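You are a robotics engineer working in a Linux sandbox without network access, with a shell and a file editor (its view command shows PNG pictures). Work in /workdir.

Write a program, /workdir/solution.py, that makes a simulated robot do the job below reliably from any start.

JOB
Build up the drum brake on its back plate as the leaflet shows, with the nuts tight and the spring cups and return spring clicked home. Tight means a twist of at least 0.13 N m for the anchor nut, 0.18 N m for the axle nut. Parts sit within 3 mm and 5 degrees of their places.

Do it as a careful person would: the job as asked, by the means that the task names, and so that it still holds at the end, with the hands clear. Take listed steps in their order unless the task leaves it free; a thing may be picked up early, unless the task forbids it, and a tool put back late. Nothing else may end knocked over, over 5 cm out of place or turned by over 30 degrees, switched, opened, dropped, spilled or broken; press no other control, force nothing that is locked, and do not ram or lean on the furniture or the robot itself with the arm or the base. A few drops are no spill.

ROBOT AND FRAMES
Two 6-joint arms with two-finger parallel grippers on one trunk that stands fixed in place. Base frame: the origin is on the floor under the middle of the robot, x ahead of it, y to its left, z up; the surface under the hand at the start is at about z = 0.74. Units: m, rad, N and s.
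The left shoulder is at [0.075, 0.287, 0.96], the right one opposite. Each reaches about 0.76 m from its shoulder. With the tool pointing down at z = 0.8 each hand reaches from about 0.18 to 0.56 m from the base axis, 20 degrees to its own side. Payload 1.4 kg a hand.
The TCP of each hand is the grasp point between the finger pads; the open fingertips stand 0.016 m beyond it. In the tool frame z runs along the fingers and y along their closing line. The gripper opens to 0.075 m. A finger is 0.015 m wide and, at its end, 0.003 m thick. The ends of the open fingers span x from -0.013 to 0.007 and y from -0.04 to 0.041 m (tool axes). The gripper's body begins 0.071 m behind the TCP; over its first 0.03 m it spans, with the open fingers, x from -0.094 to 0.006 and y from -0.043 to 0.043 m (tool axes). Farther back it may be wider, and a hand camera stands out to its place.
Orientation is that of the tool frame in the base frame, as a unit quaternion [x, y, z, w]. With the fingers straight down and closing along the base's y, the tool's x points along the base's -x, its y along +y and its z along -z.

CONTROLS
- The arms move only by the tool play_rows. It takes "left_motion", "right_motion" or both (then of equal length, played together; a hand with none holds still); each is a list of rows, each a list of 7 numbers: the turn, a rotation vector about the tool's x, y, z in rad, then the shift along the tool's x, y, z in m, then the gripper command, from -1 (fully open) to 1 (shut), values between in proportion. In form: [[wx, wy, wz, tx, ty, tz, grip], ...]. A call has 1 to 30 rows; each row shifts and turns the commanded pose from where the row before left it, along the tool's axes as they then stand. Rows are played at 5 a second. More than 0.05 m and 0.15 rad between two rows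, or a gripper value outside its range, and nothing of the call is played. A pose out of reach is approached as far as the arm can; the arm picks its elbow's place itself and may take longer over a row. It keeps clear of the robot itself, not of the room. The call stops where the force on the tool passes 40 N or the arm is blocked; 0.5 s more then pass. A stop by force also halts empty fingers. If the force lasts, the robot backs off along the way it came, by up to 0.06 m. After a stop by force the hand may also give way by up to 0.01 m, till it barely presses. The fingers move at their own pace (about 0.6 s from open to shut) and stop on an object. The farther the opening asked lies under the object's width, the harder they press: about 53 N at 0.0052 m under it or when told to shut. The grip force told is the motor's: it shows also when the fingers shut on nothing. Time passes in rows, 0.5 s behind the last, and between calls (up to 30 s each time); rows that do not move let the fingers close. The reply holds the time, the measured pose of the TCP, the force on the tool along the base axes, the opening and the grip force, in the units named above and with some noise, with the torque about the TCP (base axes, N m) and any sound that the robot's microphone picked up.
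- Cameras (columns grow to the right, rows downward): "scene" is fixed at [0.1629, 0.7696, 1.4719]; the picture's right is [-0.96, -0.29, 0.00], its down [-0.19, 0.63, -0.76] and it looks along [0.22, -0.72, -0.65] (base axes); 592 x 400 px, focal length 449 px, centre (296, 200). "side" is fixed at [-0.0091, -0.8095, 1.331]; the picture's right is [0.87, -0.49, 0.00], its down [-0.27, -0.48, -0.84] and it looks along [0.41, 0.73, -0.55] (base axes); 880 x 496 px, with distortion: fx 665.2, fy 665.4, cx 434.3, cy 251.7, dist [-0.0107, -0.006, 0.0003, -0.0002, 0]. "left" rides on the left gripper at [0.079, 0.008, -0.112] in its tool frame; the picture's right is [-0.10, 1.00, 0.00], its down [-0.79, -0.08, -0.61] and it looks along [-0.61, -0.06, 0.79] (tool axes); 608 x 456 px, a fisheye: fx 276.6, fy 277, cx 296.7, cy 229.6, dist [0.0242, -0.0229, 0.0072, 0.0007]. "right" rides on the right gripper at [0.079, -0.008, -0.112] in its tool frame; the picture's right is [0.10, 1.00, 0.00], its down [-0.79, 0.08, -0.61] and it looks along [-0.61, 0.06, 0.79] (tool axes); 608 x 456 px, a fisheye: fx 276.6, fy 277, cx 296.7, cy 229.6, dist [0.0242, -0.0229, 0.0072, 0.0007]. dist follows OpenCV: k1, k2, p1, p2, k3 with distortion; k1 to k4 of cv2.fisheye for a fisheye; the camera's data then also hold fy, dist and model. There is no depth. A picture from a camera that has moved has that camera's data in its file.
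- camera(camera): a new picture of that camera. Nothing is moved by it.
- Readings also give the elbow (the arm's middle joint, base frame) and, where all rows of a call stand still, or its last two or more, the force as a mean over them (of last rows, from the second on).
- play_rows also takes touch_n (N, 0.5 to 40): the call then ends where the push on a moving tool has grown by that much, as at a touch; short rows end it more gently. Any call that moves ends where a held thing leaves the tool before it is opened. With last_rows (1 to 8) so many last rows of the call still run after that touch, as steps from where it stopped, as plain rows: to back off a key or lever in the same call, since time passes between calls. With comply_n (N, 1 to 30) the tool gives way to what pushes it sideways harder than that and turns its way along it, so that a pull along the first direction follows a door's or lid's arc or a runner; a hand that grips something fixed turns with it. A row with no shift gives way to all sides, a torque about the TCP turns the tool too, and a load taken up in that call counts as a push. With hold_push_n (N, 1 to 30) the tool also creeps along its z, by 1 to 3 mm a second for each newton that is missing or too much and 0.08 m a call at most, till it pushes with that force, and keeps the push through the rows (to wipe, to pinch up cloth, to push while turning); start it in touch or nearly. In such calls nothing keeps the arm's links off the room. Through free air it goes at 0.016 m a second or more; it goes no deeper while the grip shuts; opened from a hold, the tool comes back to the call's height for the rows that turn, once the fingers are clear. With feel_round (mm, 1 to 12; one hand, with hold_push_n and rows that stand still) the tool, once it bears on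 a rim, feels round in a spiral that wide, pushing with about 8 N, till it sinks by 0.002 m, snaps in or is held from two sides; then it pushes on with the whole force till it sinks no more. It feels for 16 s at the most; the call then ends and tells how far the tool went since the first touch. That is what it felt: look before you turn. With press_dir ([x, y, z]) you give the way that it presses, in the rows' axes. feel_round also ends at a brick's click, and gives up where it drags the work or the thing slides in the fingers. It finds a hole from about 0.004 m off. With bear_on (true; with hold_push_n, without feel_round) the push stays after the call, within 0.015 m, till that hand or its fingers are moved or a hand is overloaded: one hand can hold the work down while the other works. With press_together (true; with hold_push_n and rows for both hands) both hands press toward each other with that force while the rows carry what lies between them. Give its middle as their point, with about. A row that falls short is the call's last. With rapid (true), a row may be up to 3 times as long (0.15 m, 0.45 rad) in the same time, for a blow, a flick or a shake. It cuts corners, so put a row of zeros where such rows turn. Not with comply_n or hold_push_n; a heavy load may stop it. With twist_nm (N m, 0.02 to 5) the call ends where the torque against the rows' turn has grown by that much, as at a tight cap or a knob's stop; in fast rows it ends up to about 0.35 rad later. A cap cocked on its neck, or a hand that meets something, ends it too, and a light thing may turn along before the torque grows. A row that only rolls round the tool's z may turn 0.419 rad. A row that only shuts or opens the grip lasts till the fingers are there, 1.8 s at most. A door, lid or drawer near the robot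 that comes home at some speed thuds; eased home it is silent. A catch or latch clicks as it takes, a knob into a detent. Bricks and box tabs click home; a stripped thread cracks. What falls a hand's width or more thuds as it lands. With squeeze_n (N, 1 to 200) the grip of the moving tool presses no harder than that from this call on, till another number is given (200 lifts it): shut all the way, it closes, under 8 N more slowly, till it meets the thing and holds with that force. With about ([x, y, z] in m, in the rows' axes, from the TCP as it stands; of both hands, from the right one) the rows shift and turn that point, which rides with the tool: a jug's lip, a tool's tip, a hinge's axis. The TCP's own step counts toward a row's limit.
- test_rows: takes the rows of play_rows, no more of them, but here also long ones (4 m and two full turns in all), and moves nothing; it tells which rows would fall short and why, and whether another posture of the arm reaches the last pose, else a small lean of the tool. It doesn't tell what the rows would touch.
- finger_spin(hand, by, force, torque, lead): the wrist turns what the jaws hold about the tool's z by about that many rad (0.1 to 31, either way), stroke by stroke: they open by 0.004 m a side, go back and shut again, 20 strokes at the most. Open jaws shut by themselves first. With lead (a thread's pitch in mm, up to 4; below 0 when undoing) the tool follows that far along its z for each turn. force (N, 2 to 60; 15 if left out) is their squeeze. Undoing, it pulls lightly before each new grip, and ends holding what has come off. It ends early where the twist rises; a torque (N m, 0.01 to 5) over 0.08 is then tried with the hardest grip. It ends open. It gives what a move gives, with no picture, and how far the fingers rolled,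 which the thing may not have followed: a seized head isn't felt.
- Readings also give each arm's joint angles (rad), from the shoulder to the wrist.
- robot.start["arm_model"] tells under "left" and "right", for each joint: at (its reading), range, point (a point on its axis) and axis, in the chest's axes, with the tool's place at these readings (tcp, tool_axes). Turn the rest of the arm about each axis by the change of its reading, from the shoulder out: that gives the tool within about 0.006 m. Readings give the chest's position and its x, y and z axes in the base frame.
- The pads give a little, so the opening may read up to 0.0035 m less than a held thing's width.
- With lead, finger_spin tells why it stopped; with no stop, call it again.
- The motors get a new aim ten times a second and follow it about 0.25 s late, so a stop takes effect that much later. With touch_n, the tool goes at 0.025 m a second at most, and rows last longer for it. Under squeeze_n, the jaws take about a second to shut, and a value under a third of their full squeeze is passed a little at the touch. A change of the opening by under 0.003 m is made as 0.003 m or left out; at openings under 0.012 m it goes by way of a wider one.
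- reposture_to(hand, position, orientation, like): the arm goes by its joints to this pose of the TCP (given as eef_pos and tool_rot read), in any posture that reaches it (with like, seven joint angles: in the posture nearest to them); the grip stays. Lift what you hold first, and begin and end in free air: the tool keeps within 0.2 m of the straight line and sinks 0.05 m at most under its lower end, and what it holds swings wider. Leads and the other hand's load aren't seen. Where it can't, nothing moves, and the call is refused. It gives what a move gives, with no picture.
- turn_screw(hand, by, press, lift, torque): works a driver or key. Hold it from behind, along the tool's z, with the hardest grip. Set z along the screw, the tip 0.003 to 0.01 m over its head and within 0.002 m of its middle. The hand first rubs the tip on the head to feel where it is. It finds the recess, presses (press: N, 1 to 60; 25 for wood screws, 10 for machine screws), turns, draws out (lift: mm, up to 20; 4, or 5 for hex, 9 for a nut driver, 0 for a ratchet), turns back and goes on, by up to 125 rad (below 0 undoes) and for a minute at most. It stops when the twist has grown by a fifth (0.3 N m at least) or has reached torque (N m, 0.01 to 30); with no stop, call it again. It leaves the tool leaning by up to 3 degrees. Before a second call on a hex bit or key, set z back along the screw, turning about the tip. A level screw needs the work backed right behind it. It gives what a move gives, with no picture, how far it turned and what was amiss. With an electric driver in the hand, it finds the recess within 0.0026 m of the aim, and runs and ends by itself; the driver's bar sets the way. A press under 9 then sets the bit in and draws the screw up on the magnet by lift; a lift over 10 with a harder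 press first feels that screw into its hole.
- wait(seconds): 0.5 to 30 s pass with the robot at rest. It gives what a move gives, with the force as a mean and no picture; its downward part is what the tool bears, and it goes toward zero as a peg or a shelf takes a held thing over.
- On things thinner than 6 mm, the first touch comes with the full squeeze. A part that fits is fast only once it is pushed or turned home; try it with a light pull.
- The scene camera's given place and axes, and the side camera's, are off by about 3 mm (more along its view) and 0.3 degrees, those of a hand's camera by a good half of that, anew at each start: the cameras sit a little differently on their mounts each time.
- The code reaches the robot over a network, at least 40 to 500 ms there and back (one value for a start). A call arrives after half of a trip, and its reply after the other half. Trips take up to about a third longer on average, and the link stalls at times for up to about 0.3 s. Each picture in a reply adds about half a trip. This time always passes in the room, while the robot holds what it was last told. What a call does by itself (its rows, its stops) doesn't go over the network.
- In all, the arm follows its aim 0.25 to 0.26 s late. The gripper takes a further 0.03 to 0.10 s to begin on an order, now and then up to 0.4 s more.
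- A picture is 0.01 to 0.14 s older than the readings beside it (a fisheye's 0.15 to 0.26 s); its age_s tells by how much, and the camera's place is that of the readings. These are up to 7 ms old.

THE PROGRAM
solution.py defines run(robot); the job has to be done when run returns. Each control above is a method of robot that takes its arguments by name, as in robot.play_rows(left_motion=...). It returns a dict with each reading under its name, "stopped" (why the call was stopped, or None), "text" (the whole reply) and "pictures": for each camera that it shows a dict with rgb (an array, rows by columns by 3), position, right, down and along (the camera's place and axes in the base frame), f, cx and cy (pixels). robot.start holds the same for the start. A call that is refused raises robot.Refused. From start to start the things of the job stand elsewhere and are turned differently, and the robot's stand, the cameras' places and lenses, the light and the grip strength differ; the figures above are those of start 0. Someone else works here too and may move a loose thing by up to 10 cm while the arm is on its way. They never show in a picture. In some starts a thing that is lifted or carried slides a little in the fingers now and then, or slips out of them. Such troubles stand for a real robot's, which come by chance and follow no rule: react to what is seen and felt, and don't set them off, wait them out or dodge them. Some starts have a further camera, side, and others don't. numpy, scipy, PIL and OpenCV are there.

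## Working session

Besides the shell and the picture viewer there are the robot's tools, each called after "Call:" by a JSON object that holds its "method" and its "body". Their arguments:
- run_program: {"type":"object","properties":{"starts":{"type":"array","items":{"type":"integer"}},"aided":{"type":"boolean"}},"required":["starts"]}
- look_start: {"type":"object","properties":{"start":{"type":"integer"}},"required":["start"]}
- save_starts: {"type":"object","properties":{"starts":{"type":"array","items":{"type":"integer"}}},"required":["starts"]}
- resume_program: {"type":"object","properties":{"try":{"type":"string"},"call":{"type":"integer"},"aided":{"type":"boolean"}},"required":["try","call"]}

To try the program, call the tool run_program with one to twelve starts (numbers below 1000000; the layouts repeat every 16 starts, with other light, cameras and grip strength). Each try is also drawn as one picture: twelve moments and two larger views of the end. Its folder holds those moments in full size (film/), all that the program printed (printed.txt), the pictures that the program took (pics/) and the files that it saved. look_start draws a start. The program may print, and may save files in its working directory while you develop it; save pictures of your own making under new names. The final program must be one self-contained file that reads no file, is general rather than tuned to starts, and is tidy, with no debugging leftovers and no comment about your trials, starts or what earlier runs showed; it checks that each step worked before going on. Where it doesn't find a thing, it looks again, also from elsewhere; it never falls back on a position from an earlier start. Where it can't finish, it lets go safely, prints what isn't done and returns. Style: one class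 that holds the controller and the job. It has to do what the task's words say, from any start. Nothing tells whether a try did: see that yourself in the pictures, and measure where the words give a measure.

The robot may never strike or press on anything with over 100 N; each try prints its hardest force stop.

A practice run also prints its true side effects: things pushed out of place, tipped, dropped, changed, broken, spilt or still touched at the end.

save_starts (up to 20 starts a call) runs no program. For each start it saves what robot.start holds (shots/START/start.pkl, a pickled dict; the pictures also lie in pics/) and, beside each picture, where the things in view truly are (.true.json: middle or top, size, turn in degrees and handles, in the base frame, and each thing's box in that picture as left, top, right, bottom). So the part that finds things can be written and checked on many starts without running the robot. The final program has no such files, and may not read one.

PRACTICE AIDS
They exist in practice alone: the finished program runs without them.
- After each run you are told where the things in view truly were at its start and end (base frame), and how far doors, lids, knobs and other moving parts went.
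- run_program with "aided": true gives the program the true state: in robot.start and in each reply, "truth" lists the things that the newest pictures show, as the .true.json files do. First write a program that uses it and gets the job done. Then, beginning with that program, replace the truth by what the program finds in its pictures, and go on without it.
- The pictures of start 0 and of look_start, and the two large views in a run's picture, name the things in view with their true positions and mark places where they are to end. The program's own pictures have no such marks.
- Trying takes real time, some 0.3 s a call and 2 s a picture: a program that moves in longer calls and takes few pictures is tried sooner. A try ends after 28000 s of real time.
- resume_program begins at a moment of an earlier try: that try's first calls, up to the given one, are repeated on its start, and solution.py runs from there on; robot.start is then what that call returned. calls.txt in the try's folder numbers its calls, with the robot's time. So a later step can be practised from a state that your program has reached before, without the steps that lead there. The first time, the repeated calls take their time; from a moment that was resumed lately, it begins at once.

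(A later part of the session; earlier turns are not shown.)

```bash
cd /workdir; cat src/80_handle.py
```

```text
    # ------------------------------------------------------------------ taking and leaving parts

    def line(self, hand, pose, step=4 * MM):
        """Rows of true joint angles along a straight way from where the tool is to a pose."""
        start = self.tool_pose(hand)
        turn = self.twist(self.inverse(start) @ pose)[3:]
        count = int(max(np.linalg.norm((pose - start)[:3, 3]) / step, np.linalg.norm(turn) / 0.06)) + 1
        shares = np.linspace(0, 1, count + 1)[1:, None]
        return self.solve(hand, self.frames(start[:3, 3] + shares * (pose - start)[:3, 3],
                                            start[:3, :3] @ Rotation.from_rotvec(shares * turn).as_matrix()))

    def rise(self, hand, height):
        """Lifts the hand straight up, at first slowly."""
        rows = self.spaced(hand, self.raised(hand, self.tool_pose(hand), height), 0.08)
        self.glide((hand, np.vstack([rows[:4], rows[4::3], rows[-1:]])))

    def shut(self, hand, width, squeeze=200):
        """Closes the fingers gently on something of that width; tells whether they hold it."""
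        if hand.opening > width + 8 * MM:
            self.set_opening(hand, width + 4 * MM)
        self.set_opening(hand, 0, squeeze_n=squeeze)
        self.note("shut", hand.name, width / MM, hand.width / MM, self.reply[hand.name + "_finger_force"])  #dev
        return -4 * MM < hand.width - width < 2 * MM

    def resight(self, part, view):
        """Corrects a loose part's pose by a picture from just above; tells whether it still lies there."""
        fit = self.home_in(part, view, 0.01, 1.3 * MM, 0.005, self.obstacles(part))
        self.note("resight", part.kind, fit.score, (fit.pose - part.pose)[:3, 3] / MM)  #dev
        self.last_fit = fit  #dev
        there = fit.score > 0.15 and np.linalg.norm(self.middle(fit) - self.middle(part)) < 0.012
        part.pose = fit.pose if there else part.pose
        return there

    def hover(self, pick):
        """Brings the open fingers over a pick."""
        self.spent.append(pick.pose)
        self.park(self.other(pick.hand))
        self.open_to(pick.hand, pick.opening)
        self.travel(pick.hand, self.frame(UP * 0.026) @ pick.pose)

    def take(self, part, pick):
        """Looks at a part once more, grips it and lifts it; tells whether the hand has it."""
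        hand, part.seen = pick.hand, False
        again = any(np.linalg.norm((pose - pick.pose)[:3, 3]) < 0.015 for pose in self.spent)
        self.tag = "take " + part.kind  #dev
        self.hover(pick)
        view = self.look(hand)
        if not self.resight(part, view) and not again and self.clearest([view], part, 1):
            return False
        pose = part.pose @ self.inverse(pick.grip)
        self.settle(hand, pose, 2 * MM, self.led(hand, self.line(hand, pose)))
        if self.shut(hand, pick.width):
            self.loose = [other for other in self.loose if other is not part]
            hand.held, hand.hold, hand.grip = part, hand.width, pick.grip.copy()
            hand.grip[[0, 2], 3] = (self.inverse(self.tool_pose(hand)) @ part.pose)[[0, 2], 3]
            hand.grasp = hand.grip
        else:
            self.set_opening(hand, pick.opening)
        self.rise(hand, 0.04)
        return self.holding(hand)

    def holding(self, hand):
        """Whether the hand still has its part; one that is gone is listed where it may have fallen."""
        if hand.held and hand.width < hand.hold - 3.5 * MM:
            self.note("LOST", hand.held.kind, hand.width / MM)  #dev
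            self.list_loose(self.grounded(self.body(hand.held.kind, self.tool_pose(hand) @ hand.grip)))
            hand.held = None
        return hand.held is not None

    def list_loose(self, part):
        part.seen, part.odds = False, {part.kind: 1.0}
        self.loose.append(part)

    def sight_held(self, hand, view):
        """Fits the held part's place in the fingers to a view; it may have slid or swung between the pads."""
        tool, others = view.pose @ self.inverse(hand.mount), self.obstacles()[:1]
        if hand.held.kind == "return spring":
            return self.sight_held_spring(hand, view, tool)
        pivot, fits = tool @ self.frame(PAD), []
        spread = np.array([2 * MM, 0.5 * MM, 2 * MM, 0.7 * DEG, 1.5 * DEG, 0.7 * DEG])
        for swing in (None, 0, -7, 7, -15, 15):
            body = self.body(hand.held.kind, pivot @ self.frame(turn=Y * (swing or 0) * DEG) @ self.frame(-PAD) @ hand.grasp)
            if swing is not None:
                self.snap(body, view, 0.008, tool[:3, [0, 2]].T * [[0.8], [1]])
            found = self.fit([body], [view], pivot, spread, (4, 3, 2, 1.2, 0.8), others)
            fits.append((found.score - (0 if swing is None else 0.05 + 0.003 * abs(swing)), found, self.inverse(tool) @ body.pose))
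        merit, found, start = max(fits, key=lambda entry: entry[0])
        self.note("held", hand.held.kind, np.array([f[0] for f in fits]), np.r_[found.state[:3] / MM, found.state[3:] / DEG])  #dev
        if merit > 0.15:
            hand.grasp, hand.grip = start, self.inverse(tool) @ found.move @ tool @ start

    def sight_held_spring(self, hand, view, tool):
        body = self.body(hand.held.kind, tool @ hand.grasp)
        pivot, spread = self.frame(self.carry(tool, PAD), body.pose[:3, :3]), (0.7 * MM, 2 * MM, 1.5 * MM, 0.025, 0.06, 0.02)
        match = self.align(self.close_up_of(view, body, 0.01, ()), body, spread, pivot, (6, 4, 3, 2, 1.5, 1.2))
        self.note("held spring", match, self.twist(self.inverse(tool @ hand.grasp) @ body.pose) * [1e3, 1e3, 1e3, 57, 57, 57])  #dev
        if match > 0.78:
            hand.grip = self.inverse(tool) @ body.pose

    def locate(self, hand):
        """Takes a picture and makes the arm's model agree with the plate in it; follows the plate if it has slid."""
        view = self.look(hand)
        held = [self.body(hand.held.kind, self.tool_pose(hand) @ hand.grip)] if hand.held else []
        sighting = self.sight_plate(view, 6, held) or self.sight_plate(view, 40, held, least=0.25)
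        if sighting:
            self.repose(view)
            x, y, _, _, _, yaw = self.twist(self.inverse(self.plate.pose) @ view.pose @ self.inverse(sighting.camera))
            self.note("located", sighting.score, np.array([x / MM, y / MM, yaw / DEG]))  #dev
            if np.hypot(x, y) > 12 * MM or abs(yaw) > 3 * DEG:
                self.note("PLATE MOVED")  #dev
                move = self.plate.pose @ self.frame((x, y, 0), UP * yaw) @ self.inverse(self.plate.pose)
                for body in (self.plate, self.site, *self.mounted):
                    body.pose = move @ body.pose
            view.pose = self.plate.pose @ sighting.camera
            hand.local = hand.local + self.solve(hand, view.pose @ self.inverse(hand.mount)) - self.true_joints(hand)
        return view

    def let_go(self, hand):
        """Opens the fingers as wide as there is room for, and draws the hand up."""
        joints, others = self.true_joints(hand)[None], self.obstacles()
        rooms = {}
        for spare in np.array([16, 12, 8, 5]) * MM:
            room, fingers = self.gaps(hand, joints + self.solve(hand, self.frame(UP * 2 * MM) @ self.tool_pose(hand)) - joints[0],
                                      hand.width + spare, others, limit=0.003, alone=True)
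            rooms[spare] = room[0, fingers].min() + 0.1 * spare
        self.set_opening(hand, hand.width + max(rooms, key=rooms.get))
        hand.held = None
        self.rise(hand, 0.045)

    def set_down(self, hand, pose):
        """Stands the held part on what is under a pose and lists it as loose again."""
        kind = hand.held.kind
        place = Record(kind=kind, pose=pose, foot=self.shapes[kind].centre)
        self.tag = "set down " + kind  #dev
        self.travel(hand, self.over(hand, place, UP * 0.015))
        if self.holding(hand):
            self.sight_held(hand, self.look(hand))
            self.settle(hand, self.over(hand, place, UP * 5 * MM))
            self.work(hand, [self.pushing(hand, place, UP * z * MM, push=-UP * (z < 0)) for z in (4, 3, 2, 1, 0, -1, -1.5, -1.5, -1.5)])
            self.relax(hand)
        if self.holding(hand):
            self.let_go(hand)
            part = self.body(kind, pose)
            self.list_loose(self.settled(part, self.resting(kind, pose[:3, :3])[0]))

    def put_aside(self, hand):
        """Sets down what the hand holds: where there is room, or else where it was taken."""
        part = hand.held
        pick = Record(hand=hand, pose=self.frame(turn=DOWN), grip=hand.grip, width=hand.width, strain=0)
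        self.set_down(hand, next((seat for _, seat, _ in self.set_downs(part, [pick], self.site)), part.pose))

    # ------------------------------------------------------------------ fitting parts by feel

    def over(self, hand, place, shift, turn=(0, 0, 0)):
        """The tool's pose with the held part shifted from its place, and turned about its foot."""
        foot = self.carry(place.pose, place.foot)
        return self.frame(foot + shift, turn) @ self.frame(-foot) @ place.pose @ self.inverse(hand.grip)

    def offset(self, hand, place):
        """How far the held part's foot is from its place."""
        return self.carry(self.tool_pose(hand) @ hand.grip, place.foot) - self.carry(place.pose, place.foot)

    def pushing(self, hand, place, shift, turn=(0, 0, 0), push=(0, 0, 0)):
        """The command at which the part, shifted and turned from its place, pushes with a force at its foot."""
        joints = self.aim_for(hand, self.solve(hand, self.over(hand, place, shift, turn)))
        return joints + self.strain_for(hand, joints, self.carry(hand.grip, place.foot), np.asarray(push, float))

    def work(self, hand, rows, dither=1.15, **options):
        """Plays commands in touch with the work, with a dither that keeps the joints from sticking."""
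        return self.play((hand, self.shaken(np.array(rows), dither, dither)), **options)

    def relax(self, hand):
        """Takes the push off the hand, where it is."""
        self.play((hand, np.linspace(hand.command, hand.joints, 4)[1:]))

    def line_up(self, hand, place):
        """Brings the held part just over its place, by sight; tells whether it has got there."""
        stops = self.stops
        self.travel(hand, self.forward(hand, self.raised(hand, self.over(hand, place, UP * (place.levels[0] + 0.012)), 0.01)[-1]))
        for last in (False, True):
            if self.holding(hand) and self.stops < stops + 2:
                self.sight_held(hand, self.locate(hand))
                self.note("offset", (self.offset(hand, place) - UP * place.levels[0]) / MM)  #dev
                if not last:
                    self.settle(hand, self.over(hand, place, UP * (place.levels[0] + 6 * MM)))
        return self.holding(hand) and self.stops < stops + 2

    def sweeps(self, hand, place, level):
        """The ways in which there is room and reach to sweep the leaning part onto its place, the best first."""
        if not place.lean:
            return []
        ahead = self.over(hand, place, UP * level)[:3, 0] * [-1, -1, 0] * np.sign(place.lean)
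        ahead /= np.linalg.norm(ahead)
        ways = place.ways or [ahead, -ahead, np.cross(UP, ahead), np.cross(ahead, UP)]
        poses = [self.over(hand, place, UP * level - way * 4 * MM, np.cross(way, UP) * place.lean) for way in ways]
        strains = self.strain(hand, np.array(poses), hand.width, self.obstacles()) + 0.15 * np.arange(len(ways))
        return [ways[index] for index in np.argsort(strains)[:np.isfinite(strains).sum()]]

    def peck(self, hand, place, mouth):
        """Sets the part straight down on a pin's top or a hole's mouth, whose chamfer may lead it in."""
        self.settle(hand, self.over(hand, place, mouth + UP * 4 * MM), 1.6 * MM)
        self.work(hand, [self.pushing(hand, place, mouth + UP * z * MM) for z in range(3, -5, -1)]
                  + [self.pushing(hand, place, mouth - UP * 4 * MM, push=-UP * force) for force in (1, 2, 3, 3, 3, 3, 3, 3)], 1.3)
        self.note("pecked", (self.offset(hand, place) - mouth) / MM)  #dev

    def thread(self, hand, place, mouth, way):
        """Leans the part, sweeps it along a way over a pin's top or a hole's mouth until it catches, and rights it."""
        turn, start = np.cross(way, UP) * place.lean, mouth - way * 4 * MM
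        self.settle(hand, self.over(hand, place, start + UP * 5 * MM, turn), 3 * MM)
        self.work(hand, [self.pushing(hand, place, start + UP * z * MM, turn) for z in (4, 3, 2, 1, 0, -1, -2, -2)]
                  + [self.pushing(hand, place, start - UP * 2 * MM, turn, -UP * 3)] * 4, 1.3)
        self.note("touched", (self.offset(hand, place) - mouth) / MM, way)  #dev
        shares = np.minimum(np.linspace(0, 1.3, 14), 1)
        self.work(hand, [self.pushing(hand, place, start + (mouth - start) * share - UP * 3 * MM, turn, way * 3 * share - UP * 4)
                         for share in shares]
                  + [self.pushing(hand, place, mouth - UP * (3 + 3 * share) * MM, turn * (1 - share), way * (3 - 3 * share ** 3) - UP * 4)
                     for share in shares], 1.1)
        self.note("swept", (self.offset(hand, place) - mouth) / MM)  #dev

    def lower(self, hand, place, height):
        """Lets the part down along its pin to a height over its place."""
        here = self.offset(hand, place)
        heights = np.r_[np.arange(here[2], height, -2.5 * MM)[1:], np.full(5, height)]
        self.work(hand, [self.pushing(hand, place, np.r_[here[:2], z], push=-UP * 2) for z in heights], 1.3)
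        self.note("lowered", self.offset(hand, place) / MM, height / MM)  #dev

    def wiggle(self, hand, place, push):
        """Pushes the part to all four sides; gives the middle of where it went and how far apart that was."""
        here, ends = self.offset(hand, place), []
        ahead = self.tool_pose(hand)[:3, 1] * [1, 1, 0]
        for way in (np.cross(ahead, UP), np.cross(UP, ahead), ahead, -ahead):
            self.work(hand, [self.pushing(hand, place, here, push=way * 2.5 * share - UP * push) for share in (0.3, 0.7, 1, 1, 1, 1)], 1.0)
            ends.append(self.offset(hand, place))
        centre, apart = np.mean(ends, axis=0), max(np.linalg.norm((ends[0] - ends[1])[:2]), np.linalg.norm((ends[2] - ends[3])[:2]))
        self.work(hand, [self.pushing(hand, place, centre, push=-UP * push)] * 4)
        self.note("wiggled", centre / MM, apart / MM, *(np.array(ends) - centre) / MM)  #dev
        return centre, apart

    def stir(self, hand, place, height, push=4):
        """Presses the part down while it is moved round and twisted a little, so that it drops into its seat."""
        here = np.r_[self.offset(hand, place)[:2], height]
        steps = np.arange(56)
        size = np.minimum(np.minimum(steps + 1, steps[::-1]) / 8, 1)
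        self.work(hand, [self.pushing(hand, place, here, UP * 3.5 * DEG * share * np.sin(step * 0.27),
                                      np.array([np.cos(step * 0.65), np.sin(step * 0.65), 0]) * 2.5 * share - UP * push)
                         for step, share in zip(steps, size)], 1.0)
        self.note("stirred", self.offset(hand, place) / MM)  #dev

    def draw_up(self, hand, place, height):
        """Draws the part back up along its pin."""
        here = self.offset(hand, place)
        self.work(hand, [self.pushing(hand, place, np.r_[here[:2], z]) for z in np.r_[np.arange(here[2], height, 2.5 * MM), height]], 1.3)

    def caught(self, hand, place, level, floor):
        """Lets the part down from a level and feels whether a pin guides it; a clip is then pressed home."""
        if place.kind in CLIPS:
            here = self.offset(hand, place)
            return self.snapped or here[2] < level - MM and np.linalg.norm(here[:2]) < 6 * MM and self.click_home(hand, place)
        probe = max(floor, level - 12 * MM)
        self.lower(hand, place, probe)
        here = self.offset(hand, place)
        if not self.holding(hand) or here[2] > max(probe + 3.5 * MM, (probe + level) / 2) or np.linalg.norm(here[:2]) > 11 * MM:
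            return False
        centre, apart = self.wiggle(hand, place, 1.5)
        place.pin = np.r_[centre[:2], floor]
        return apart < 8 * MM + place.play and np.linalg.norm(centre[:2]) < 9 * MM

    def centre(self, hand, place):
        """Holds a part that is loose on its pin in the middle of its play, just clear of its seat."""
        for _ in range(8):
            self.settle(hand, self.over(hand, place, place.pin + UP * MM), np.inf)
            self.note("centred", (self.offset(hand, place) - place.pin) / MM)  #dev
            if np.linalg.norm((self.offset(hand, place) - place.pin)[:2]) < 1.1 * MM:
                break

    def engage(self, hand, place, level, floor):
        """Gets the part onto a pin or step that it meets at a level, and down to a floor; tells whether it is on."""
        ways, stops = self.sweeps(hand, place, level), self.stops
        for attempt, (ahead, aside, leaning) in enumerate(TRIES):
            across = self.tool_pose(hand)[:3, 1] * [1, 1, 0]
            slip = (np.cross(across, UP) * ahead + across * aside) * (level == place.levels[0])
            if leaning and ways:
                self.thread(hand, place, UP * level + slip * 4 * MM, ways[attempt % len(ways)])
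            else:
                self.peck(hand, place, UP * level + slip * 2.2 * MM)
            if self.holding(hand) and self.caught(hand, place, level, floor):
                if floor < level - 12 * MM:
                    self.lower(hand, place, floor)
                return self.holding(hand)
            if self.holding(hand):
                self.draw_up(hand, place, level + 8 * MM)
            if not self.holding(hand) or self.stops > stops + 3:
                return False
            self.sight_held(hand, self.locate(hand))
        return False

    def put_on(self, hand, place):
        """Puts the held part onto its place, short of letting go; tells whether it is on."""
        self.tag = "mount " + place.kind  #dev
        self.snapped = False
        self.sight_held(hand, self.look(hand))
        _, seat, drop = self.best_mount(hand, hand.grip, hand.width, place, self.obstacles())
        if seat is None:
            _, seat, drop = self.best_mount(hand, hand.grasp, hand.width, place, self.obstacles())
        if seat is None:
            return False
        if seat[2, 2] < 0:
            flip = self.likenesses(place.kind)[len(self.likenesses(place.kind)) // 2]
            seat, hand.grip, hand.grasp = seat @ flip, hand.grip @ flip, hand.grasp @ flip
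        place.pose = seat
        self.spent.append(seat @ self.inverse(hand.grip))
        floors = [level + 6 * MM for level in place.levels[1:]] + [drop]
        return self.line_up(hand, place) and all(self.engage(hand, place, *stage) for stage in zip(place.levels, floors))
```

```bash
cd /workdir; cat src/85_fasten.py src/87_cam.py src/90_job.py src/99_run.py
```

```text
    # ------------------------------------------------------------------ nuts and clips

    def spanner(self, nut, headings, tilt, rise=0.0):
        """The tool poses that pinch a nut near its top."""
        turns = self.tool_turn(np.asarray(headings), tilt)
        return self.frames(nut.pose[:3, 3] + UP * (nut.shape.high[2] - 2.5 * MM + rise) - turns @ PAD, turns)

    def swings(self, place):
        """The hands, tilts and ranges of heading, whole flats wide, with which a nut can be turned: unlike ones, the easiest first."""
        nut, bodies, options = self.body(place.kind, place.pose), self.obstacles(), []
        opening = PINCHES[place.kind][0][2] * MM + SPANNER_PLAY
        levels = ((-3 * MM, [self.plate]), (6 * MM, bodies), (place.levels[0] + 0.012, bodies))
        for hand in self.hands:
            headings = np.arctan2(*(place.pose[:3, 3] - hand.shoulder)[1::-1]) + np.arange(-120, 121, 5) * DEG
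            for tilt in TILTS[TILTS > -10 * DEG]:
                strains = np.max([self.strain(hand, self.spanner(nut, headings, tilt, rise), opening, near) for rise, near in levels], axis=0)
                for flats in (1, 2, 3):
                    worst = np.lib.stride_tricks.sliding_window_view(strains, 12 * flats + 1).max(1)
                    options += [Record(hand=hand, tilt=tilt, end=end, span=flats * 60 * DEG, opening=opening, cost=cost + 1.5 / flats)
                                for end, cost in zip(headings, worst) if np.isfinite(cost)]
        while options:
            best = min(options, key=lambda option: option.cost)
            yield best
            options = [option for option in options if option.hand is not best.hand or abs(option.tilt - best.tilt) > 12 * DEG
                       or abs(option.end + option.span / 2 - best.end - best.span / 2) > 28 * DEG]

    def sight_nut(self, hand, nut):
        """Finds how a nut's flats stand."""
        view, fits = self.locate(hand), []
        for turn in (0, 20, -20):
            fit = self.body(nut.kind, nut.pose @ self.frame(turn=UP * turn * DEG))
            self.refine(fit, [view], 0.4 * MM, 2 * MM, 0, 0.1, (2, 1.2, 0.8), self.obstacles())
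            fits.append((fit.score - 0.03 * bool(turn), fit))
        merit, fit = max(fits, key=lambda entry: entry[0])
        self.note("nut", np.array([f[0] for f in fits]), (fit.pose - nut.pose)[:3, 3] / MM, nut.left / MM, (self.heading(fit.pose) - self.heading(nut.pose)) / DEG)  #dev
        self.tr(self.middle(nut))  #dev
        if merit > 0.15:
            nut.pose = self.frame(nut.pose[:3, 3], UP * self.heading(fit.pose))

    def swing_back(self, swing, nut):
        """Takes the open fingers round a nut to the far end of their swing, square to its flats."""
        hand, top = swing.hand, swing.end + swing.span + 8 * DEG
        now, start = swing.end + self.swing_left(swing), top - (top - self.heading(nut.pose) + np.pi / 2) % (60 * DEG)
        poses = self.spanner(nut, np.linspace(now, start, int(abs(start - now) / (7 * DEG)) + 2), swing.tilt)
        self.settle(hand, poses[-1], 3 * MM, self.led(hand, self.solve(hand, poses)))

    def swing_left(self, swing):
        """How far the hand can still turn before its swing ends."""
        return (self.heading(self.tool_pose(swing.hand)) - swing.end + np.pi / 2) % (2 * np.pi) - np.pi / 2

    def stroke(self, swing, nut, pace):
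        """Turns a lightly gripped nut on, by a pace per row, until the swing ends or the twist rises; tells if it rose."""
        hand, left = swing.hand, self.swing_left(swing)
        headings = swing.end + np.r_[np.linspace(left, 0, int(abs(left) / pace) + 2)[1:], 0]
        joints = self.solve(hand, self.spanner(nut, headings, swing.tilt))
        rows = self.led(hand, joints) + [self.strain_for(hand, row, PAD, -UP * 2) for row in joints]
        ran = self.play((hand, rows), twist_nm=0.15, squeeze_n=SPANNER_SQUEEZE)
        self.note("stroke", pace / DEG, left / DEG, self.swing_left(swing) / DEG, hand.width / MM, (self.carry(self.tool_pose(hand), PAD) - nut.pose[:3, 3]) / MM, np.array(self.reply[hand.name + "_wrist_torque"]), np.array(self.reply[hand.name + "_contact_force"]))  #dev
        return not ran or self.swing_left(swing) > 2.5 * DEG

    def turn_on(self, swing, nut, place):
        """Grips a nut and turns it through one swing, slowly near its seat; tells whether it has stopped turning."""
        hand, left, firm = swing.hand, self.swing_left(swing), False
        far = nut.left - THREAD_PITCH * left / (2 * np.pi) > 0.4 * MM
        self.set_opening(hand, 0, squeeze_n=SPANNER_SQUEEZE)
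        nut.gone = hand.width < swing.opening - SPANNER_PLAY - 4 * MM
        for _ in range(0 if nut.gone else 5):
            if not self.stroke(swing, nut, (7 if far else 2.5) * DEG):
                break
            firm = self.stands_firm(hand, place.kind)
            if firm or self.swing_left(swing) < 10 * DEG:
                break
        nut.left -= THREAD_PITCH * (left - self.swing_left(swing)) / (2 * np.pi)
        nut.pose = self.frame(place.pose[:3, 3] + UP * max(nut.left, 0), UP * (self.heading(self.tool_pose(hand)) + np.pi / 2))
        self.relax(hand)
        self.set_opening(hand, swing.opening, squeeze_n=200)
        return firm

    def stands_firm(self, hand, kind):
        """Twists a gripped nut with its proof torque, a few times over; tells whether it has stopped giving way."""
        torque = PROOF_TORQUE[kind]
        for _ in range(4):
            before, joints = self.tool_pose(hand), hand.joints
            self.work(hand, [joints + self.strain_for(hand, joints, PAD, -UP, -torque * share) for share in (0.4, 0.7, 1, 1, 1, 1, 1, 1)],
                      1.0, squeeze_n=200)
            turned = -self.twist(self.tool_pose(hand) @ self.inverse(before))[5]
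            self.note("proof", turned / DEG, hand.width / MM, np.array(self.reply[hand.name + "_wrist_torque"]))  #dev
            if turned < 0.4 * DEG:
                return hand.width > PINCHES[kind][0][2] * MM - 3 * MM
        return False

    def run_down(self, swing, nut, place):
        """Turns a nut on, swing by swing, until it stops turning; tells whether it has."""
        hand, firm = swing.hand, False
        self.note("swing", hand.name, swing.tilt / DEG, swing.end / DEG, swing.span / DEG, swing.cost)  #dev
        self.park(self.other(hand))
        self.open_to(hand, swing.opening)
        self.travel(hand, self.spanner(nut, swing.end + swing.span, swing.tilt, 0.014))
        for count in range(int(24 * np.pi / swing.span)):
            if count % round(2 * np.pi / swing.span) == 0:
                self.sight_nut(hand, nut)
            self.swing_back(swing, nut)
            firm = self.turn_on(swing, nut, place)
            if firm or nut.gone:
                break
        self.note("ran down", firm, nut.left / MM)  #dev
        self.rise(hand, 0.045)
        return firm

    def screw(self, nut, place):
        """Runs a nut that sits on its pin down the thread; tells whether it is tight.

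        Where it stops turning before the thread's length is run down, it is tried again from other sides."""
        nut.left, nut.gone, firm = THREAD_LENGTH, False, False
        nut.pose = self.frame(place.pose[:3, 3] + UP * nut.left, UP * self.heading(nut.pose))
        for swing in islice(self.swings(place), 4):
            firm = self.run_down(swing, nut, place)
            if nut.left < 0.15 * THREAD_PITCH:
                break
        return firm and nut.left < THREAD_PITCH

    def click_home(self, hand, place):
        """Presses the held clip down, each time harder, until it is heard to snap, and eases off; tells whether it has snapped."""
        def press(spot, forces):
            self.work(hand, [self.pushing(hand, place, spot, push=-UP * force) for force in forces], 0.8)
            self.note("press", max(forces), self.offset(hand, place) / MM, self.snapped)  #dev

        here = self.offset(hand, place) * [1, 1, 0]
        press(here, (4, 5, 6, 7, 7, 7))
        for force in CLICK_FORCES:
            if not self.snapped and self.holding(hand) and self.offset(hand, place)[2] < place.levels[0] - 2.5 * MM:
                press(here, np.r_[np.linspace(7, force, 9)[1:], np.full(6, force), np.linspace(force, 5, 6)[1:], 5, 5])
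        if self.holding(hand):
            press(self.offset(hand, place), (3, 2, 2, 2))
        return self.snapped

    # ------------------------------------------------------------------ keeping the camshaft square

    def sight_cam(self, cam, views):
        """Fits the mounted camshaft's turn to views; gives by how much it stands askew, or None where they don't show it."""
        fits = [self.body(cam.kind, cam.pose @ self.frame(turn=UP * turn * DEG)) for turn in range(-50, 51, 10) if views]
        for fit, reaches in product(fits, ((3, 2), (1.2, 0.8))):
            self.refine(fit, views, 0.6 * MM, 0.6 * MM, 0, 0.15, reaches, self.obstacles(cam))
        fit = max(fits, key=lambda fit: fit.score, default=None)
        self.last_fit = fit  #dev
        if fit is None or fit.score < 0.18:
            return None
        cam.pose = self.frame(cam.pose[:3, 3], fit.pose[:3, :3])
        self.note("cam", fit.score, fit.amount, (self.heading(cam.pose) - self.heading(self.plate.pose)) / DEG % 180 - 90, (fit.pose - cam.pose)[:3, 3] / MM)  #dev
        return (self.heading(cam.pose) - self.heading(self.plate.pose)) % np.pi - np.pi / 2

    def turn_cam(self, cam, askew):
        """Grips the camshaft lightly by its head and turns it back, as far as there is room and reach for that."""
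        axis, others, options = self.frame(cam.pose[:3, 3]), self.obstacles(cam), []
        turns = axis @ self.frames(np.zeros(3), self.spin(2, -askew * np.linspace(0, 1, 9))) @ self.inverse(axis)
        for pick in self.picks(cam, NUDGES, CAM_PINCHES)[:40]:
            strains = self.strain(pick.hand, turns @ pick.pose, pick.opening, others)
            options.append((pick.strain + np.minimum(strains, 6).mean(), pick, turns[np.isfinite(np.cumsum(strains))]))
        if options:
            _, pick, turns = min(options, key=lambda option: option[0])
            hand = pick.hand
            self.note("turn cam", hand.name, pick.strain, pick.width / MM, self.tilt(pick.pose) / DEG, len(turns))  #dev
            self.hover(pick)
            self.locate(hand)
            self.settle(hand, pick.pose, 1.6 * MM, self.led(hand, self.line(hand, pick.pose)))
            if self.shut(hand, pick.width, SPANNER_SQUEEZE):
                rows = self.aim_for(hand, self.solve(hand, turns @ self.tool_pose(hand)))
                self.work(hand, np.vstack([np.repeat(rows, 2, 0), np.tile(rows[-1], (8, 1))]), 1.1)
                self.relax(hand)
                cam.pose = turns[-1] @ cam.pose
            self.let_go(hand)

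    def square_cam(self):
        """Looks whether the camshaft stands square, and turns it back where it has been nudged; tells whether it does now."""
        cam, self.spent = next(part for part in self.mounted if part.kind == "camshaft"), []
        self.tag = "square cam"  #dev
        for tries_left in range(5, -1, -1):
            hand = self.nearer_hand(cam)
            self.park(self.other(hand))
            self.open_to(hand, FULL_OPENING)
            askew = self.sight_cam(cam, [self.locate(hand) for side in SIDES if self.approach(hand, cam, side)])
            self.tr(self.middle(cam), 0.01)  #dev
            if askew is None or abs(askew) < (2.2 if tries_left > 2 else 3) * DEG or not tries_left:
                return askew is not None and abs(askew) < 5 * DEG
            self.turn_cam(cam, askew)

    # ------------------------------------------------------------------ the job

    def place(self, kind, spot, levels, drops, lean=10, play=0, on=None, yaw=0, foot=(0, 0, 0), ways=()):
        """Where a part belongs, on the plate or on another part; lengths in mm, angles in degrees.

        It meets its pins at the levels over that place, and is let go between the two drops. Its foot is swept on
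        with the lean, along any way or one of those given, and then has that much more play than a close fit."""
        base = next((part for part in self.mounted if part.kind == on), self.plate)
        return Record(kind=kind, pose=base.pose @ self.frame(np.multiply(spot, MM), (0, 0, yaw * DEG)), levels=np.multiply(levels, MM),
                      drops=np.arange(drops[0], drops[1] + 1, 2) * MM, lean=lean * DEG, play=play * MM, foot=np.multiply(foot, MM),
                      ways=list(ways))

    def places(self):
        """The places of the parts, in the leaflet's order."""
        shoes = dict(zip(SIDES, ("left shoe", "right shoe")))
        anchor, steady, roller = ({side: np.multiply(pin, (1, side)) for side in SIDES} for pin in (ANCHOR_PIN, STEADY_PIN, ROLLER_PIN))
        yield from (self.place("anchor bush", (*anchor[side], 0), [36], (0, 16)) for side in SIDES)
        yield self.place("cam bush", (*CAM_HOLE, -12.6), [12.6], (0, 6), -8)
        yield from (self.place(shoes[side], (0, 0, 0), [25], (0, 0), 9, 2, foot=(*steady[side], 15), ways=[-side * Y]) for side in SIDES)
        yield self.place("camshaft", (*CAM_HOLE, -15.5), [24], (0, 12), -9, 2, yaw=90)
        yield from (self.place("roller", (*roller[side], 19), [12.5], (0, 8), 10, 4, shoes[side]) for side in SIDES)
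        yield self.place("link", (ANCHOR_PIN[0], 0, 19), [17], (0, 10), 10, 1, ways=[X, -X])
        yield from (self.place("anchor nut", (*anchor[side], 24), [12], (7, 7)) for side in SIDES)
        yield from (self.place("steady spring", (*steady[side], 19), [21], (0, 10), 6, 5) for side in SIDES)
        yield from (self.place("cup", (*steady[side], 33.5), [6.5], (0, 0), 0) for side in SIDES)
        yield self.place("return spring", (SPRING_POST[0], 0, 19 + RING_WIRE - RING_RISE), [9.5], (0, 0), 8, 4, ways=[X, -X])
        yield self.place("hub", (0, 0, 26), [70, 48], (0, 4), 6, 5)
        yield self.place("washer", (0, 0, 78), [18], (0, 8), 10, 1)
        yield self.place("axle nut", (0, 0, 82.2), [13.8], (8, 8))

    def sight_placed(self, views, place):
        """The part as views show it at its place, or caught higher up on its pin."""
        tilt, yaw = 0.02 if place.kind in ("left shoe", "right shoe", "link") else 0.005, 0.06 if KINDS[place.kind].order else 0
        fits, others = [], self.obstacles()
        for rise, snapping in [(0, True)] + [(rise, False) for rise in np.arange(0, place.levels[0] + 1e-6, 4 * MM)]:
            fit = self.body(place.kind, self.frame(UP * rise) @ place.pose)
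            if snapping:
                self.snap(fit, views[-1], 2 * MM + place.play, (X, Y, 0.1 * Z))
            self.refine(fit, views, 0.8 * MM + place.play / 4, 1.5 * MM, tilt, yaw, (3, 2, 1.2, 0.8), others)
            fits.append((fit.score - 0.04 * snapping - 0.06 * (rise > 0 and "nut" not in place.kind), fit))
        part = max(fits, key=lambda entry: entry[0])[1]
        gap = self.twist(self.inverse(place.pose) @ part.pose)
        self.note("check", part.kind, np.array([f[0] for f in fits]), gap[:3] / MM, gap[3:] / DEG)  #dev
        return part

    def sits(self, part, place):
        """Whether a part is seen in its place; a nut, whether it is on its pin; a clip, whether it was heard to snap home."""
        if place.kind in CLIPS:
            return self.snapped
        gap = self.twist(self.inverse(place.pose) @ part.pose)
        highest = place.levels[0] if "nut" in place.kind else 3 * MM
        turned = np.linalg.norm(gap[3:] * [1, 1, KINDS[place.kind].order == 1])
        return part.score > 0.12 and np.linalg.norm(gap[:2]) < 3 * MM + place.play and -3.5 * MM < gap[2] < highest and turned < 3.5 * DEG

    def check(self, hand, place):
        """Looks at a place, in doubt from two more sides; gives the part as it is seen there."""
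        self.tag = "check " + place.kind  #dev
        views = [self.locate(hand)]
        part = self.sight_placed(views, place)
        if not self.sits(part, place):
            self.open_to(hand, 0.0)
            for side in SIDES:
                if self.approach(hand, self.body(place.kind, place.pose), side):
                    views.append(self.locate(hand))
            part = self.sight_placed(views, place)
        self.tr(self.middle(self.body(place.kind, place.pose)))  #dev
        return part

    def bring(self, place):
        """Gets the part for a place into a hand, in a grip from which it can be mounted; gives that hand."""
        shunned = []
        for _ in range(10):
            part = self.fetch(place, shunned)
            if part is None:
                return None
            pick, stage = self.best_plan(part, place)
            self.note("plan", part.kind, pick and (pick.hand.name, round(float(pick.strain), 2), round(self.tilt(pick.pose) / DEG)), stage is not None)  #dev
            doubts = [other for other in self.loose if not other.seen and np.linalg.norm(self.middle(other) - self.middle(part)) < 0.1]
            if pick is None and doubts:
                self.inspect(min(doubts, key=lambda other: other.score))
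            elif pick is None:
                shunned.append(part)
            elif self.take(part, pick):
                if stage is None:
                    return pick.hand
                self.set_down(pick.hand, stage)
        return None

    def bed_in(self, hand, place):
        """Stirs a shoe until its eye has dropped over the bush, centres a steady spring, and eases the push off any part but a clip."""
        if place.kind == "steady spring":
            self.centre(hand, place)
        for _ in range(3 if "shoe" in place.kind else 0):
            if self.holding(hand):
                self.stir(hand, place, 0.0)
            if not self.holding(hand) or self.offset(hand, place)[2] < 2.5 * MM:
                break
        if place.kind not in CLIPS:
            self.relax(hand)

    def secure(self, part, place):
        """Tightens a nut that sits on its pin, and lists a part that sits as mounted; tells whether it is."""
        if "nut" in place.kind and not self.screw(part, place):
            return False
        self.mounted.append(part if "shoe" in place.kind or "nut" in place.kind else self.body(place.kind, place.pose))
        return True

    def mount(self, place):
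        """Gets a part onto its place and fastens it, anew where that fails; tells whether it sits there."""
        self.site, self.spent = place, []
        for _ in range(6):
            hand = self.bring(place)
            if hand is None:
                return False
            on = self.put_on(hand, place)
            self.note("PUT", on)  #dev
            if on:
                self.bed_in(hand, place)
            elif self.holding(hand):
                self.put_aside(hand)
                continue
            left = self.body(place.kind, place.pose) if self.holding(hand) else self.loose.pop()
            self.let_go(hand)
            if np.linalg.norm((self.middle(left) - self.carry(place.pose, left.shape.centre))[:2]) < 0.03:
                part = self.check(hand, place)
                if not self.sits(part, place):
                    left = part if part.score > 0.2 and part.kind != "return spring" else left
                elif self.secure(part, place):
                    return True
                elif not part.gone:
                    return False
            self.note("NOT SEATED")  #dev
            self.list_loose(left)
            left.seen = left.score > 0.2
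        return False

    def build(self):
        """Mounts the parts in their order, as far as that succeeds."""
        views = self.get_bearings()
        self.find_boards(views, self.edge_maps(views))
        self.take_stock(views)
        del views
        for place in self.places():
            if not self.mount(place):
                return
            if place.kind in ROUND_THE_CAM:
                self.cam_square = self.square_cam()
            self.done += 1

    def clear_hands(self):
        """Sets down whatever is still held, and takes both hands away from the work."""
        for hand in self.hands:
            if self.holding(hand):
                self.put_aside(hand)
        for hand in sorted(self.hands, key=lambda hand: self.tool_pose(hand)[2, 3]):
            self.park(hand)

    def work_through(self):
        """Does the job, leaves the hands clear and says what isn't done."""
        for stage in (self.build, self.clear_hands):
            try:
                stage()
            except self.robot.Refused as refusal:
                print("A move was refused:", refusal)
                self.take_reply(self.reply, self.hands)
        undone = [place.kind for place in self.places()][self.done:] + ["camshaft set square"] * (not self.cam_square)
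        print("Not done: " + ", ".join(undone) if undone else "The brake is built up.")


def run(robot):
    BrakeBuilder(robot).work_through()
```

```bash
cd /workdir; ls runs | tail -14; cat tools/sec.sh; cat tools/pipe.py; cat tools/stock.py; cat exp/full.py; ls exp
```

```text
019_start62
019_start63
020_start64
020_start65
020_start66
020_start67
020_start68
020_start69
020_start70
020_start71
020_start72
020_start73
020_start77
020_start78
sec () 
{ 
    sed -n "/===== $2 /,/RESULT $2 /p" runs/020_start$1/log.txt | grep -v -E " (settle|sight|route|large|CHECKPOINT|board|calibrated) " | cut -d' ' -f1,4- | cut -c1-${W:-190}
}
# offline: calibrate + boards from a run's survey pictures; cached in tmp/pipe/RUN.pkl
import sys; sys.path.insert(0,'/workdir/tools')
from runs import *
import re,time
NAME={'anchor bush':'anchor bush','left trailer brakeshoe':'left shoe','right trailer brakeshoe':'right shoe','cam roller':'roller','blue steady spring':'steady spring','flanged cam bush':'cam bush','brake camshaft':'camshaft','anchor link':'link','alloy hub':'hub','black axle washer':'washer','spring cup':'cup','anchor nut':'anchor nut'}
def truths(vs):
    T={}
    for v in vs:
        t=v.truth
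        for x in (t['things'] if isinstance(t,dict) else t or []): T[x['name'],tuple(np.round(x['centre'],2))]=x
    return list(T.values())
def make(run):
    J,V,_=loadrun('runs/'+run,repose=False,only=lambda k:k['tag']=='survey')
    g=re.search(r'plate \S+ \[(.*?)\]',open('runs/%s/log.txt'%run).read()).group(1); J.plate_guess=np.r_[[float(x) for x in g.split()][:2],.79]; J.plate.pose=J.frame(J.plate_guess); J.boards=[]
    for h in J.hands: J.set_model(h,np.zeros(23))
    J.calibrate(V[:18]); c0=J.chi
    for v in V[18:]:
        J.repose(v); s=J.sight_plate(v,10); v.fields=None; J.sightings+=[s] if s else []
    J.calibrate_arms(J.sightings,True); c1=J.chi
    for v in V: J.repose(v)
    J.find_boards(V,J.edge_maps(V)); T=truths(V); l=max([t['centre'] for t in T if t['name']=='blue steady spring'],key=lambda c:c[1])
    print(run,'chi %.1f %.1f %.1f n %d'%(c0,c1,J.chi,len(J.sightings)),'plate err',((J.plate.pose[:3,3]-[l[0]-.025,l[1]-.2,.79])/MM).round(1),'yaw %.2f'%(J.twist(J.plate.pose)[5]/DEG),[round(b.score,2) for b in J.boards],(J.twist(J.inverse(J.plate.pose)@J.boards[0].pose)*1000)[[0,1,5]].round(1),flush=True)
    os.makedirs('tmp/pipe',exist_ok=True)
    pickle.dump(dict(plate=J.plate.pose,models=[h.model for h in J.hands],boards=[(b.kind,b.pose) for b in J.boards],poses={v.n:v.pose for v in V},sightings=[{**vars(x),'hand':x.hand.name} for x in J.sightings]),open('tmp/pipe/%s.pkl'%run,'wb'))
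def get(run,only=lambda k:k['tag']=='survey'):
    J,V,_=loadrun('runs/'+run,repose=False,only=only); c=pickle.load(open('tmp/pipe/%s.pkl'%run,'rb')); J.plate.pose=J.surroundings.pose=c['plate']; J.boards=[J.body(*b) for b in c['boards']]
    for h,m in zip(J.hands,c['models']): J.set_model(h,m)
    H={h.name:h for h in J.hands}; J.sightings=[R(**{**x,'hand':H[x['hand']]}) for x in c['sightings']]
    for v in V:
        J.repose(v); v.pose=c['poses'].get(v.n,v.pose)
    return J,V,truths(V)
RUNS=['017_start%d'%s for s in (32,33,34,35,36,37,39,40,41,44,45,46)]+['016_start%d'%s for s in (22,26,27,31)]
if __name__=='__main__':
    for r in sys.argv[1:]: make(r)
# offline stock on cached pipe; caches loose list in tmp/pipe/RUN.loose
import sys; sys.path.insert(0,'/workdir/tools')
from pipe import *
def tilt(p): return np.arccos(np.clip(p.pose[2,2],-1,1))/DEG
def report(J,T,run):
    out=[]; used=set()
    for t in T:
        k=NAME[t['name']]; d=lambda p:np.linalg.norm((J.middle(p)-t['centre'])[:2]); p=min(J.loose,key=d)
        if d(p)>(.03 if 'shoe' in k else .014): out.append('MISS %s t%s %s'%(k,t.get('tilt'),np.round(t['centre'],3))); continue
        used.add(id(p))
        if p.kind!=k: out.append('%s t%s as %s %.2f/%.2f'%(k,t.get('tilt'),p.kind,p.odds.get(k,0),p.odds[p.kind]))
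    rest=['%s %.2f (%.2f %.2f)'%(p.kind,p.odds[p.kind],*(J.middle(p)-J.plate.pose[:3,3])[:2]) for p in J.loose if id(p) not in used]
    print(run[4:],'L%d'%(int(run.split('start')[1])%16),'; '.join(out),'|| extra:','; '.join(rest),flush=True)
def withstock(run,**k):
    J,V,T=get(run,**k); J.loose=[]
    for kind,pose,odds in pickle.load(open('tmp/pipe/%s.loose'%run,'rb')): b=J.body(kind,pose); b.odds=odds; J.loose.append(b)
    return J,V,T
if __name__=='__main__':
    for run in sys.argv[1:]:
        run=[r for r in RUNS if r.endswith('start'+run)][0]; J,V,T=get(run); J.take_stock(V); report(J,T,run)
        pickle.dump([(b.kind,b.pose,b.odds) for b in J.loose],open('tmp/pipe/%s.loose'%run,'wb'))
def audit(s):
    T=s.things() or []
    for i,p in enumerate(s.places()):
        s.note('FINAL',i,p.kind); s.tr(s.middle(s.body(p.kind,p.pose)),.012)
def job(s,first=0):
    for i,p in enumerate(s.places()):
        if i<first: continue
        s.note('=====',i,p.kind); t=s.reply['time_s']; ok=s.mount(p); ok and p.kind in ROUND_THE_CAM and s.note('SQUARE',s.square_cam()); s.note('RESULT',i,p.kind,ok,s.reply['time_s']-t); s.checkpoint(); s.dump()
        if not ok: print('failed',i,p.kind)
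        if not ok and i in (0,1,3,4,16): break
        if s.reply['time_s']>5000: print('too long'); break
    s.clear_hands()
    for h in s.hands:
        if s.approach(h,s.body('hub',s.plate.pose),1): s.locate(h); audit(s); s.park(h); break
def experiment(s):
    s.tag='survey'; V=s.get_bearings(); s.find_boards(V,s.edge_maps(V)); s.take_stock(V); V=None; s.checkpoint()
    job(s)
full.py
ident.py
ins.py
ins2.py
peck.py
probe.py
seq1.py
seq2.py
stiff.py
survey.py
survey2.py
```

```bash
cd /workdir; ls runs/020_start67 runs/020_start71; grep -n -i "camshaft" runs/020_start67/printed.txt | cut -c1-200 | head -60; echo; grep -n -i "camshaft\|route\|resurvey" runs/020_start71/printed.txt | cut -c1-200 | head -60
```

```text
runs/020_start67:
calls.txt
ck1101.pkl
ck1148.pkl
ck1178.pkl
ck125.pkl
ck1344.pkl
ck161.pkl
ck199.pkl
ck234.pkl
ck427.pkl
ck460.pkl
ck505.pkl
ck537.pkl
ck57.pkl
ck645.pkl
ck766.pkl
ck800.pkl
ck832.pkl
ck870.pkl
ck903.pkl
ck91.pkl
film
film.png
log.txt
pics
printed.txt
replies.txt
solution.py
state.pkl

runs/020_start71:
calls.txt
ck1006.pkl
ck1056.pkl
ck1086.pkl
ck123.pkl
ck1299.pkl
ck160.pkl
ck222.pkl
ck257.pkl
ck405.pkl
ck432.pkl
ck466.pkl
ck496.pkl
ck56.pkl
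ck626.pkl
ck756.pkl
ck791.pkl
ck826.pkl
ck862.pkl
ck87.pkl
ck901.pkl
film
film.png
log.txt
pics
printed.txt
replies.txt
solution.py
state.pkl
1:failed 5 camshaft

1:failed 5 camshaft
```

```bash
cd /workdir; . tools/sec.sh; W=170 sec 67 5 | grep -v " stock " | head -70; echo; W=170 sec 71 5 | grep -v " stock [^c]" | head -40
```

```text
234 ===== 5 camshaft
239 inspected camshaft [0.3845 0.3535 0.7655] 8.54e-07 0.354 camshaft/0:0.35 camshaft/0:0.33 camshaft/1:0.31
239 plan camshaft ('left', 0.25, 48) False
241 resight camshaft 0.309 [0.87 1.34 -0.97]
246 shut left 40.8 39.6 59.8
247 stopped stopped in row 12 (left hand): the held thing left the tool; the commanded pose is now the measured one
247 LOST camshaft 0
251 inspected camshaft [0.3816 0.3551 0.7653] 1.21e-06 0.331 camshaft/0:0.33 camshaft/0:0.33 camshaft/1:0.30
251 plan camshaft ('left', 0.17, 35) False
253 resight camshaft 0.405 [-0.5044 0.5276 -0.1851]
256 shut left 18.6 18.5 59.8
258 held camshaft [0.39 0.34 0.17 0.18 0.02 0.14] [0.22 0.01 -0.63 -0.04 0.22 -0.18]
259 stopped stopped in row 9 (left hand): the held thing left the tool; the commanded pose is now the measured one
259 LOST camshaft 0
259 PUT False
261 NOT SEATED
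269 inspected anchor nut [0.4271 0.0699 0.7493] 90 0.28 anchor nut/90:0.28 cup/90:0.26 cup/90:0.26
282 inspected cup [0.2574 -0.4817 0.751] 104 0.281 anchor nut/75:0.26 roller/81:0.25 cup/81:0.24
333 inspected roller [0.3109 0.1333 0.7633] 90 0.266 cup/90:0.26 anchor nut/90:0.26 roller/63:0.23
349 inspected washer [0.337 -0.2867 0.7642] 1.21e-06 0.548 washer/0:0.55 cup/180:0.25 cup/180:0.25
408 inspected anchor nut [0.4293 0.0704 0.7491] 90 0.285 anchor nut/90:0.28 cup/90:0.23 cup/90:0.20
427 RESULT 5 camshaft False 597

257 ===== 5 camshaft
265 inspected washer [0.3948 -0.2905 0.7649] 0 0.527 washer/0:0.53 cup/180:0.23 cup/180:0.23
319 stock camshaft [0.3489 -0.4689 0.7773] 100 {'camshaft': 0.27}
319 stock cup [0.4005 -0.2243 0.7463] 0.813 {'roller': 0.15, 'anchor nut': 0.2, 'cup': 0.34}
319 stock cup [0.3242 0.2092 0.7431] 1.06 {'anchor nut': 0.13, 'cup': 0.24, 'washer': 0.12}
319 stock camshaft [0.2672 -0.3176 0.7496] 85.9 {'camshaft': 0.12}
319 stock cup [0.2969 -0.2656 0.7508] 87 {'roller': 0.19, 'cup': 0.2}
323 inspected anchor nut [0.3482 -0.4695 0.7637] 74.5 0.257 cup/90:0.23 cup/90:0.23 anchor nut/90:0.22
377 stock camshaft [0.272 0.3007 0.7696] 5.81 {'camshaft': 0.22}
377 stock cup [0.4001 -0.2241 0.7468] 0.373 {'cup': 0.43, 'roller': 0.23, 'anchor nut': 0.2}
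377 stock camshaft [0.3294 -0.2557 0.7562] 86.3 {'cup': 0.08, 'anchor nut': 0.13, 'roller': 0.09, 'camshaft': 0.14}
377 stock cup [0.3242 0.2074 0.7462] 0.14 {'roller': 0.2, 'anchor nut': 0.26, 'cup': 0.51}
377 stock camshaft [0.3376 -0.0789 0.753] 88.4 {'roller': -0.18, 'anchor nut': -0.12, 'cup': -0.12, 'camshaft': 0.16}
377 stock camshaft [0.7021 0.3386 0.7515] 85.5 {'camshaft': 0.11, 'cup': -0.03, 'roller': -0.02, 'anchor nut': 0.06}
391 inspected roller [0.3293 -0.2708 0.7524] 43.2 0.333 roller/43:0.33 roller/0:0.23 roller/0:0.23
396 inspected anchor nut [0.696 0.36 0.75] 39.9 0.25 roller/90:0.19 anchor nut/90:0.18 cup/39:0.18
400 inspected cup [0.3238 0.2082 0.7448] 1.21e-06 0.524 cup/0:0.52 cup/180:0.40 cup/180:0.40
405 inspected washer [0.3944 -0.291 0.7651] 1.71e-06 0.552 washer/0:0.55 cup/180:0.24 cup/180:0.24
405 RESULT 5 camshaft False 420
```

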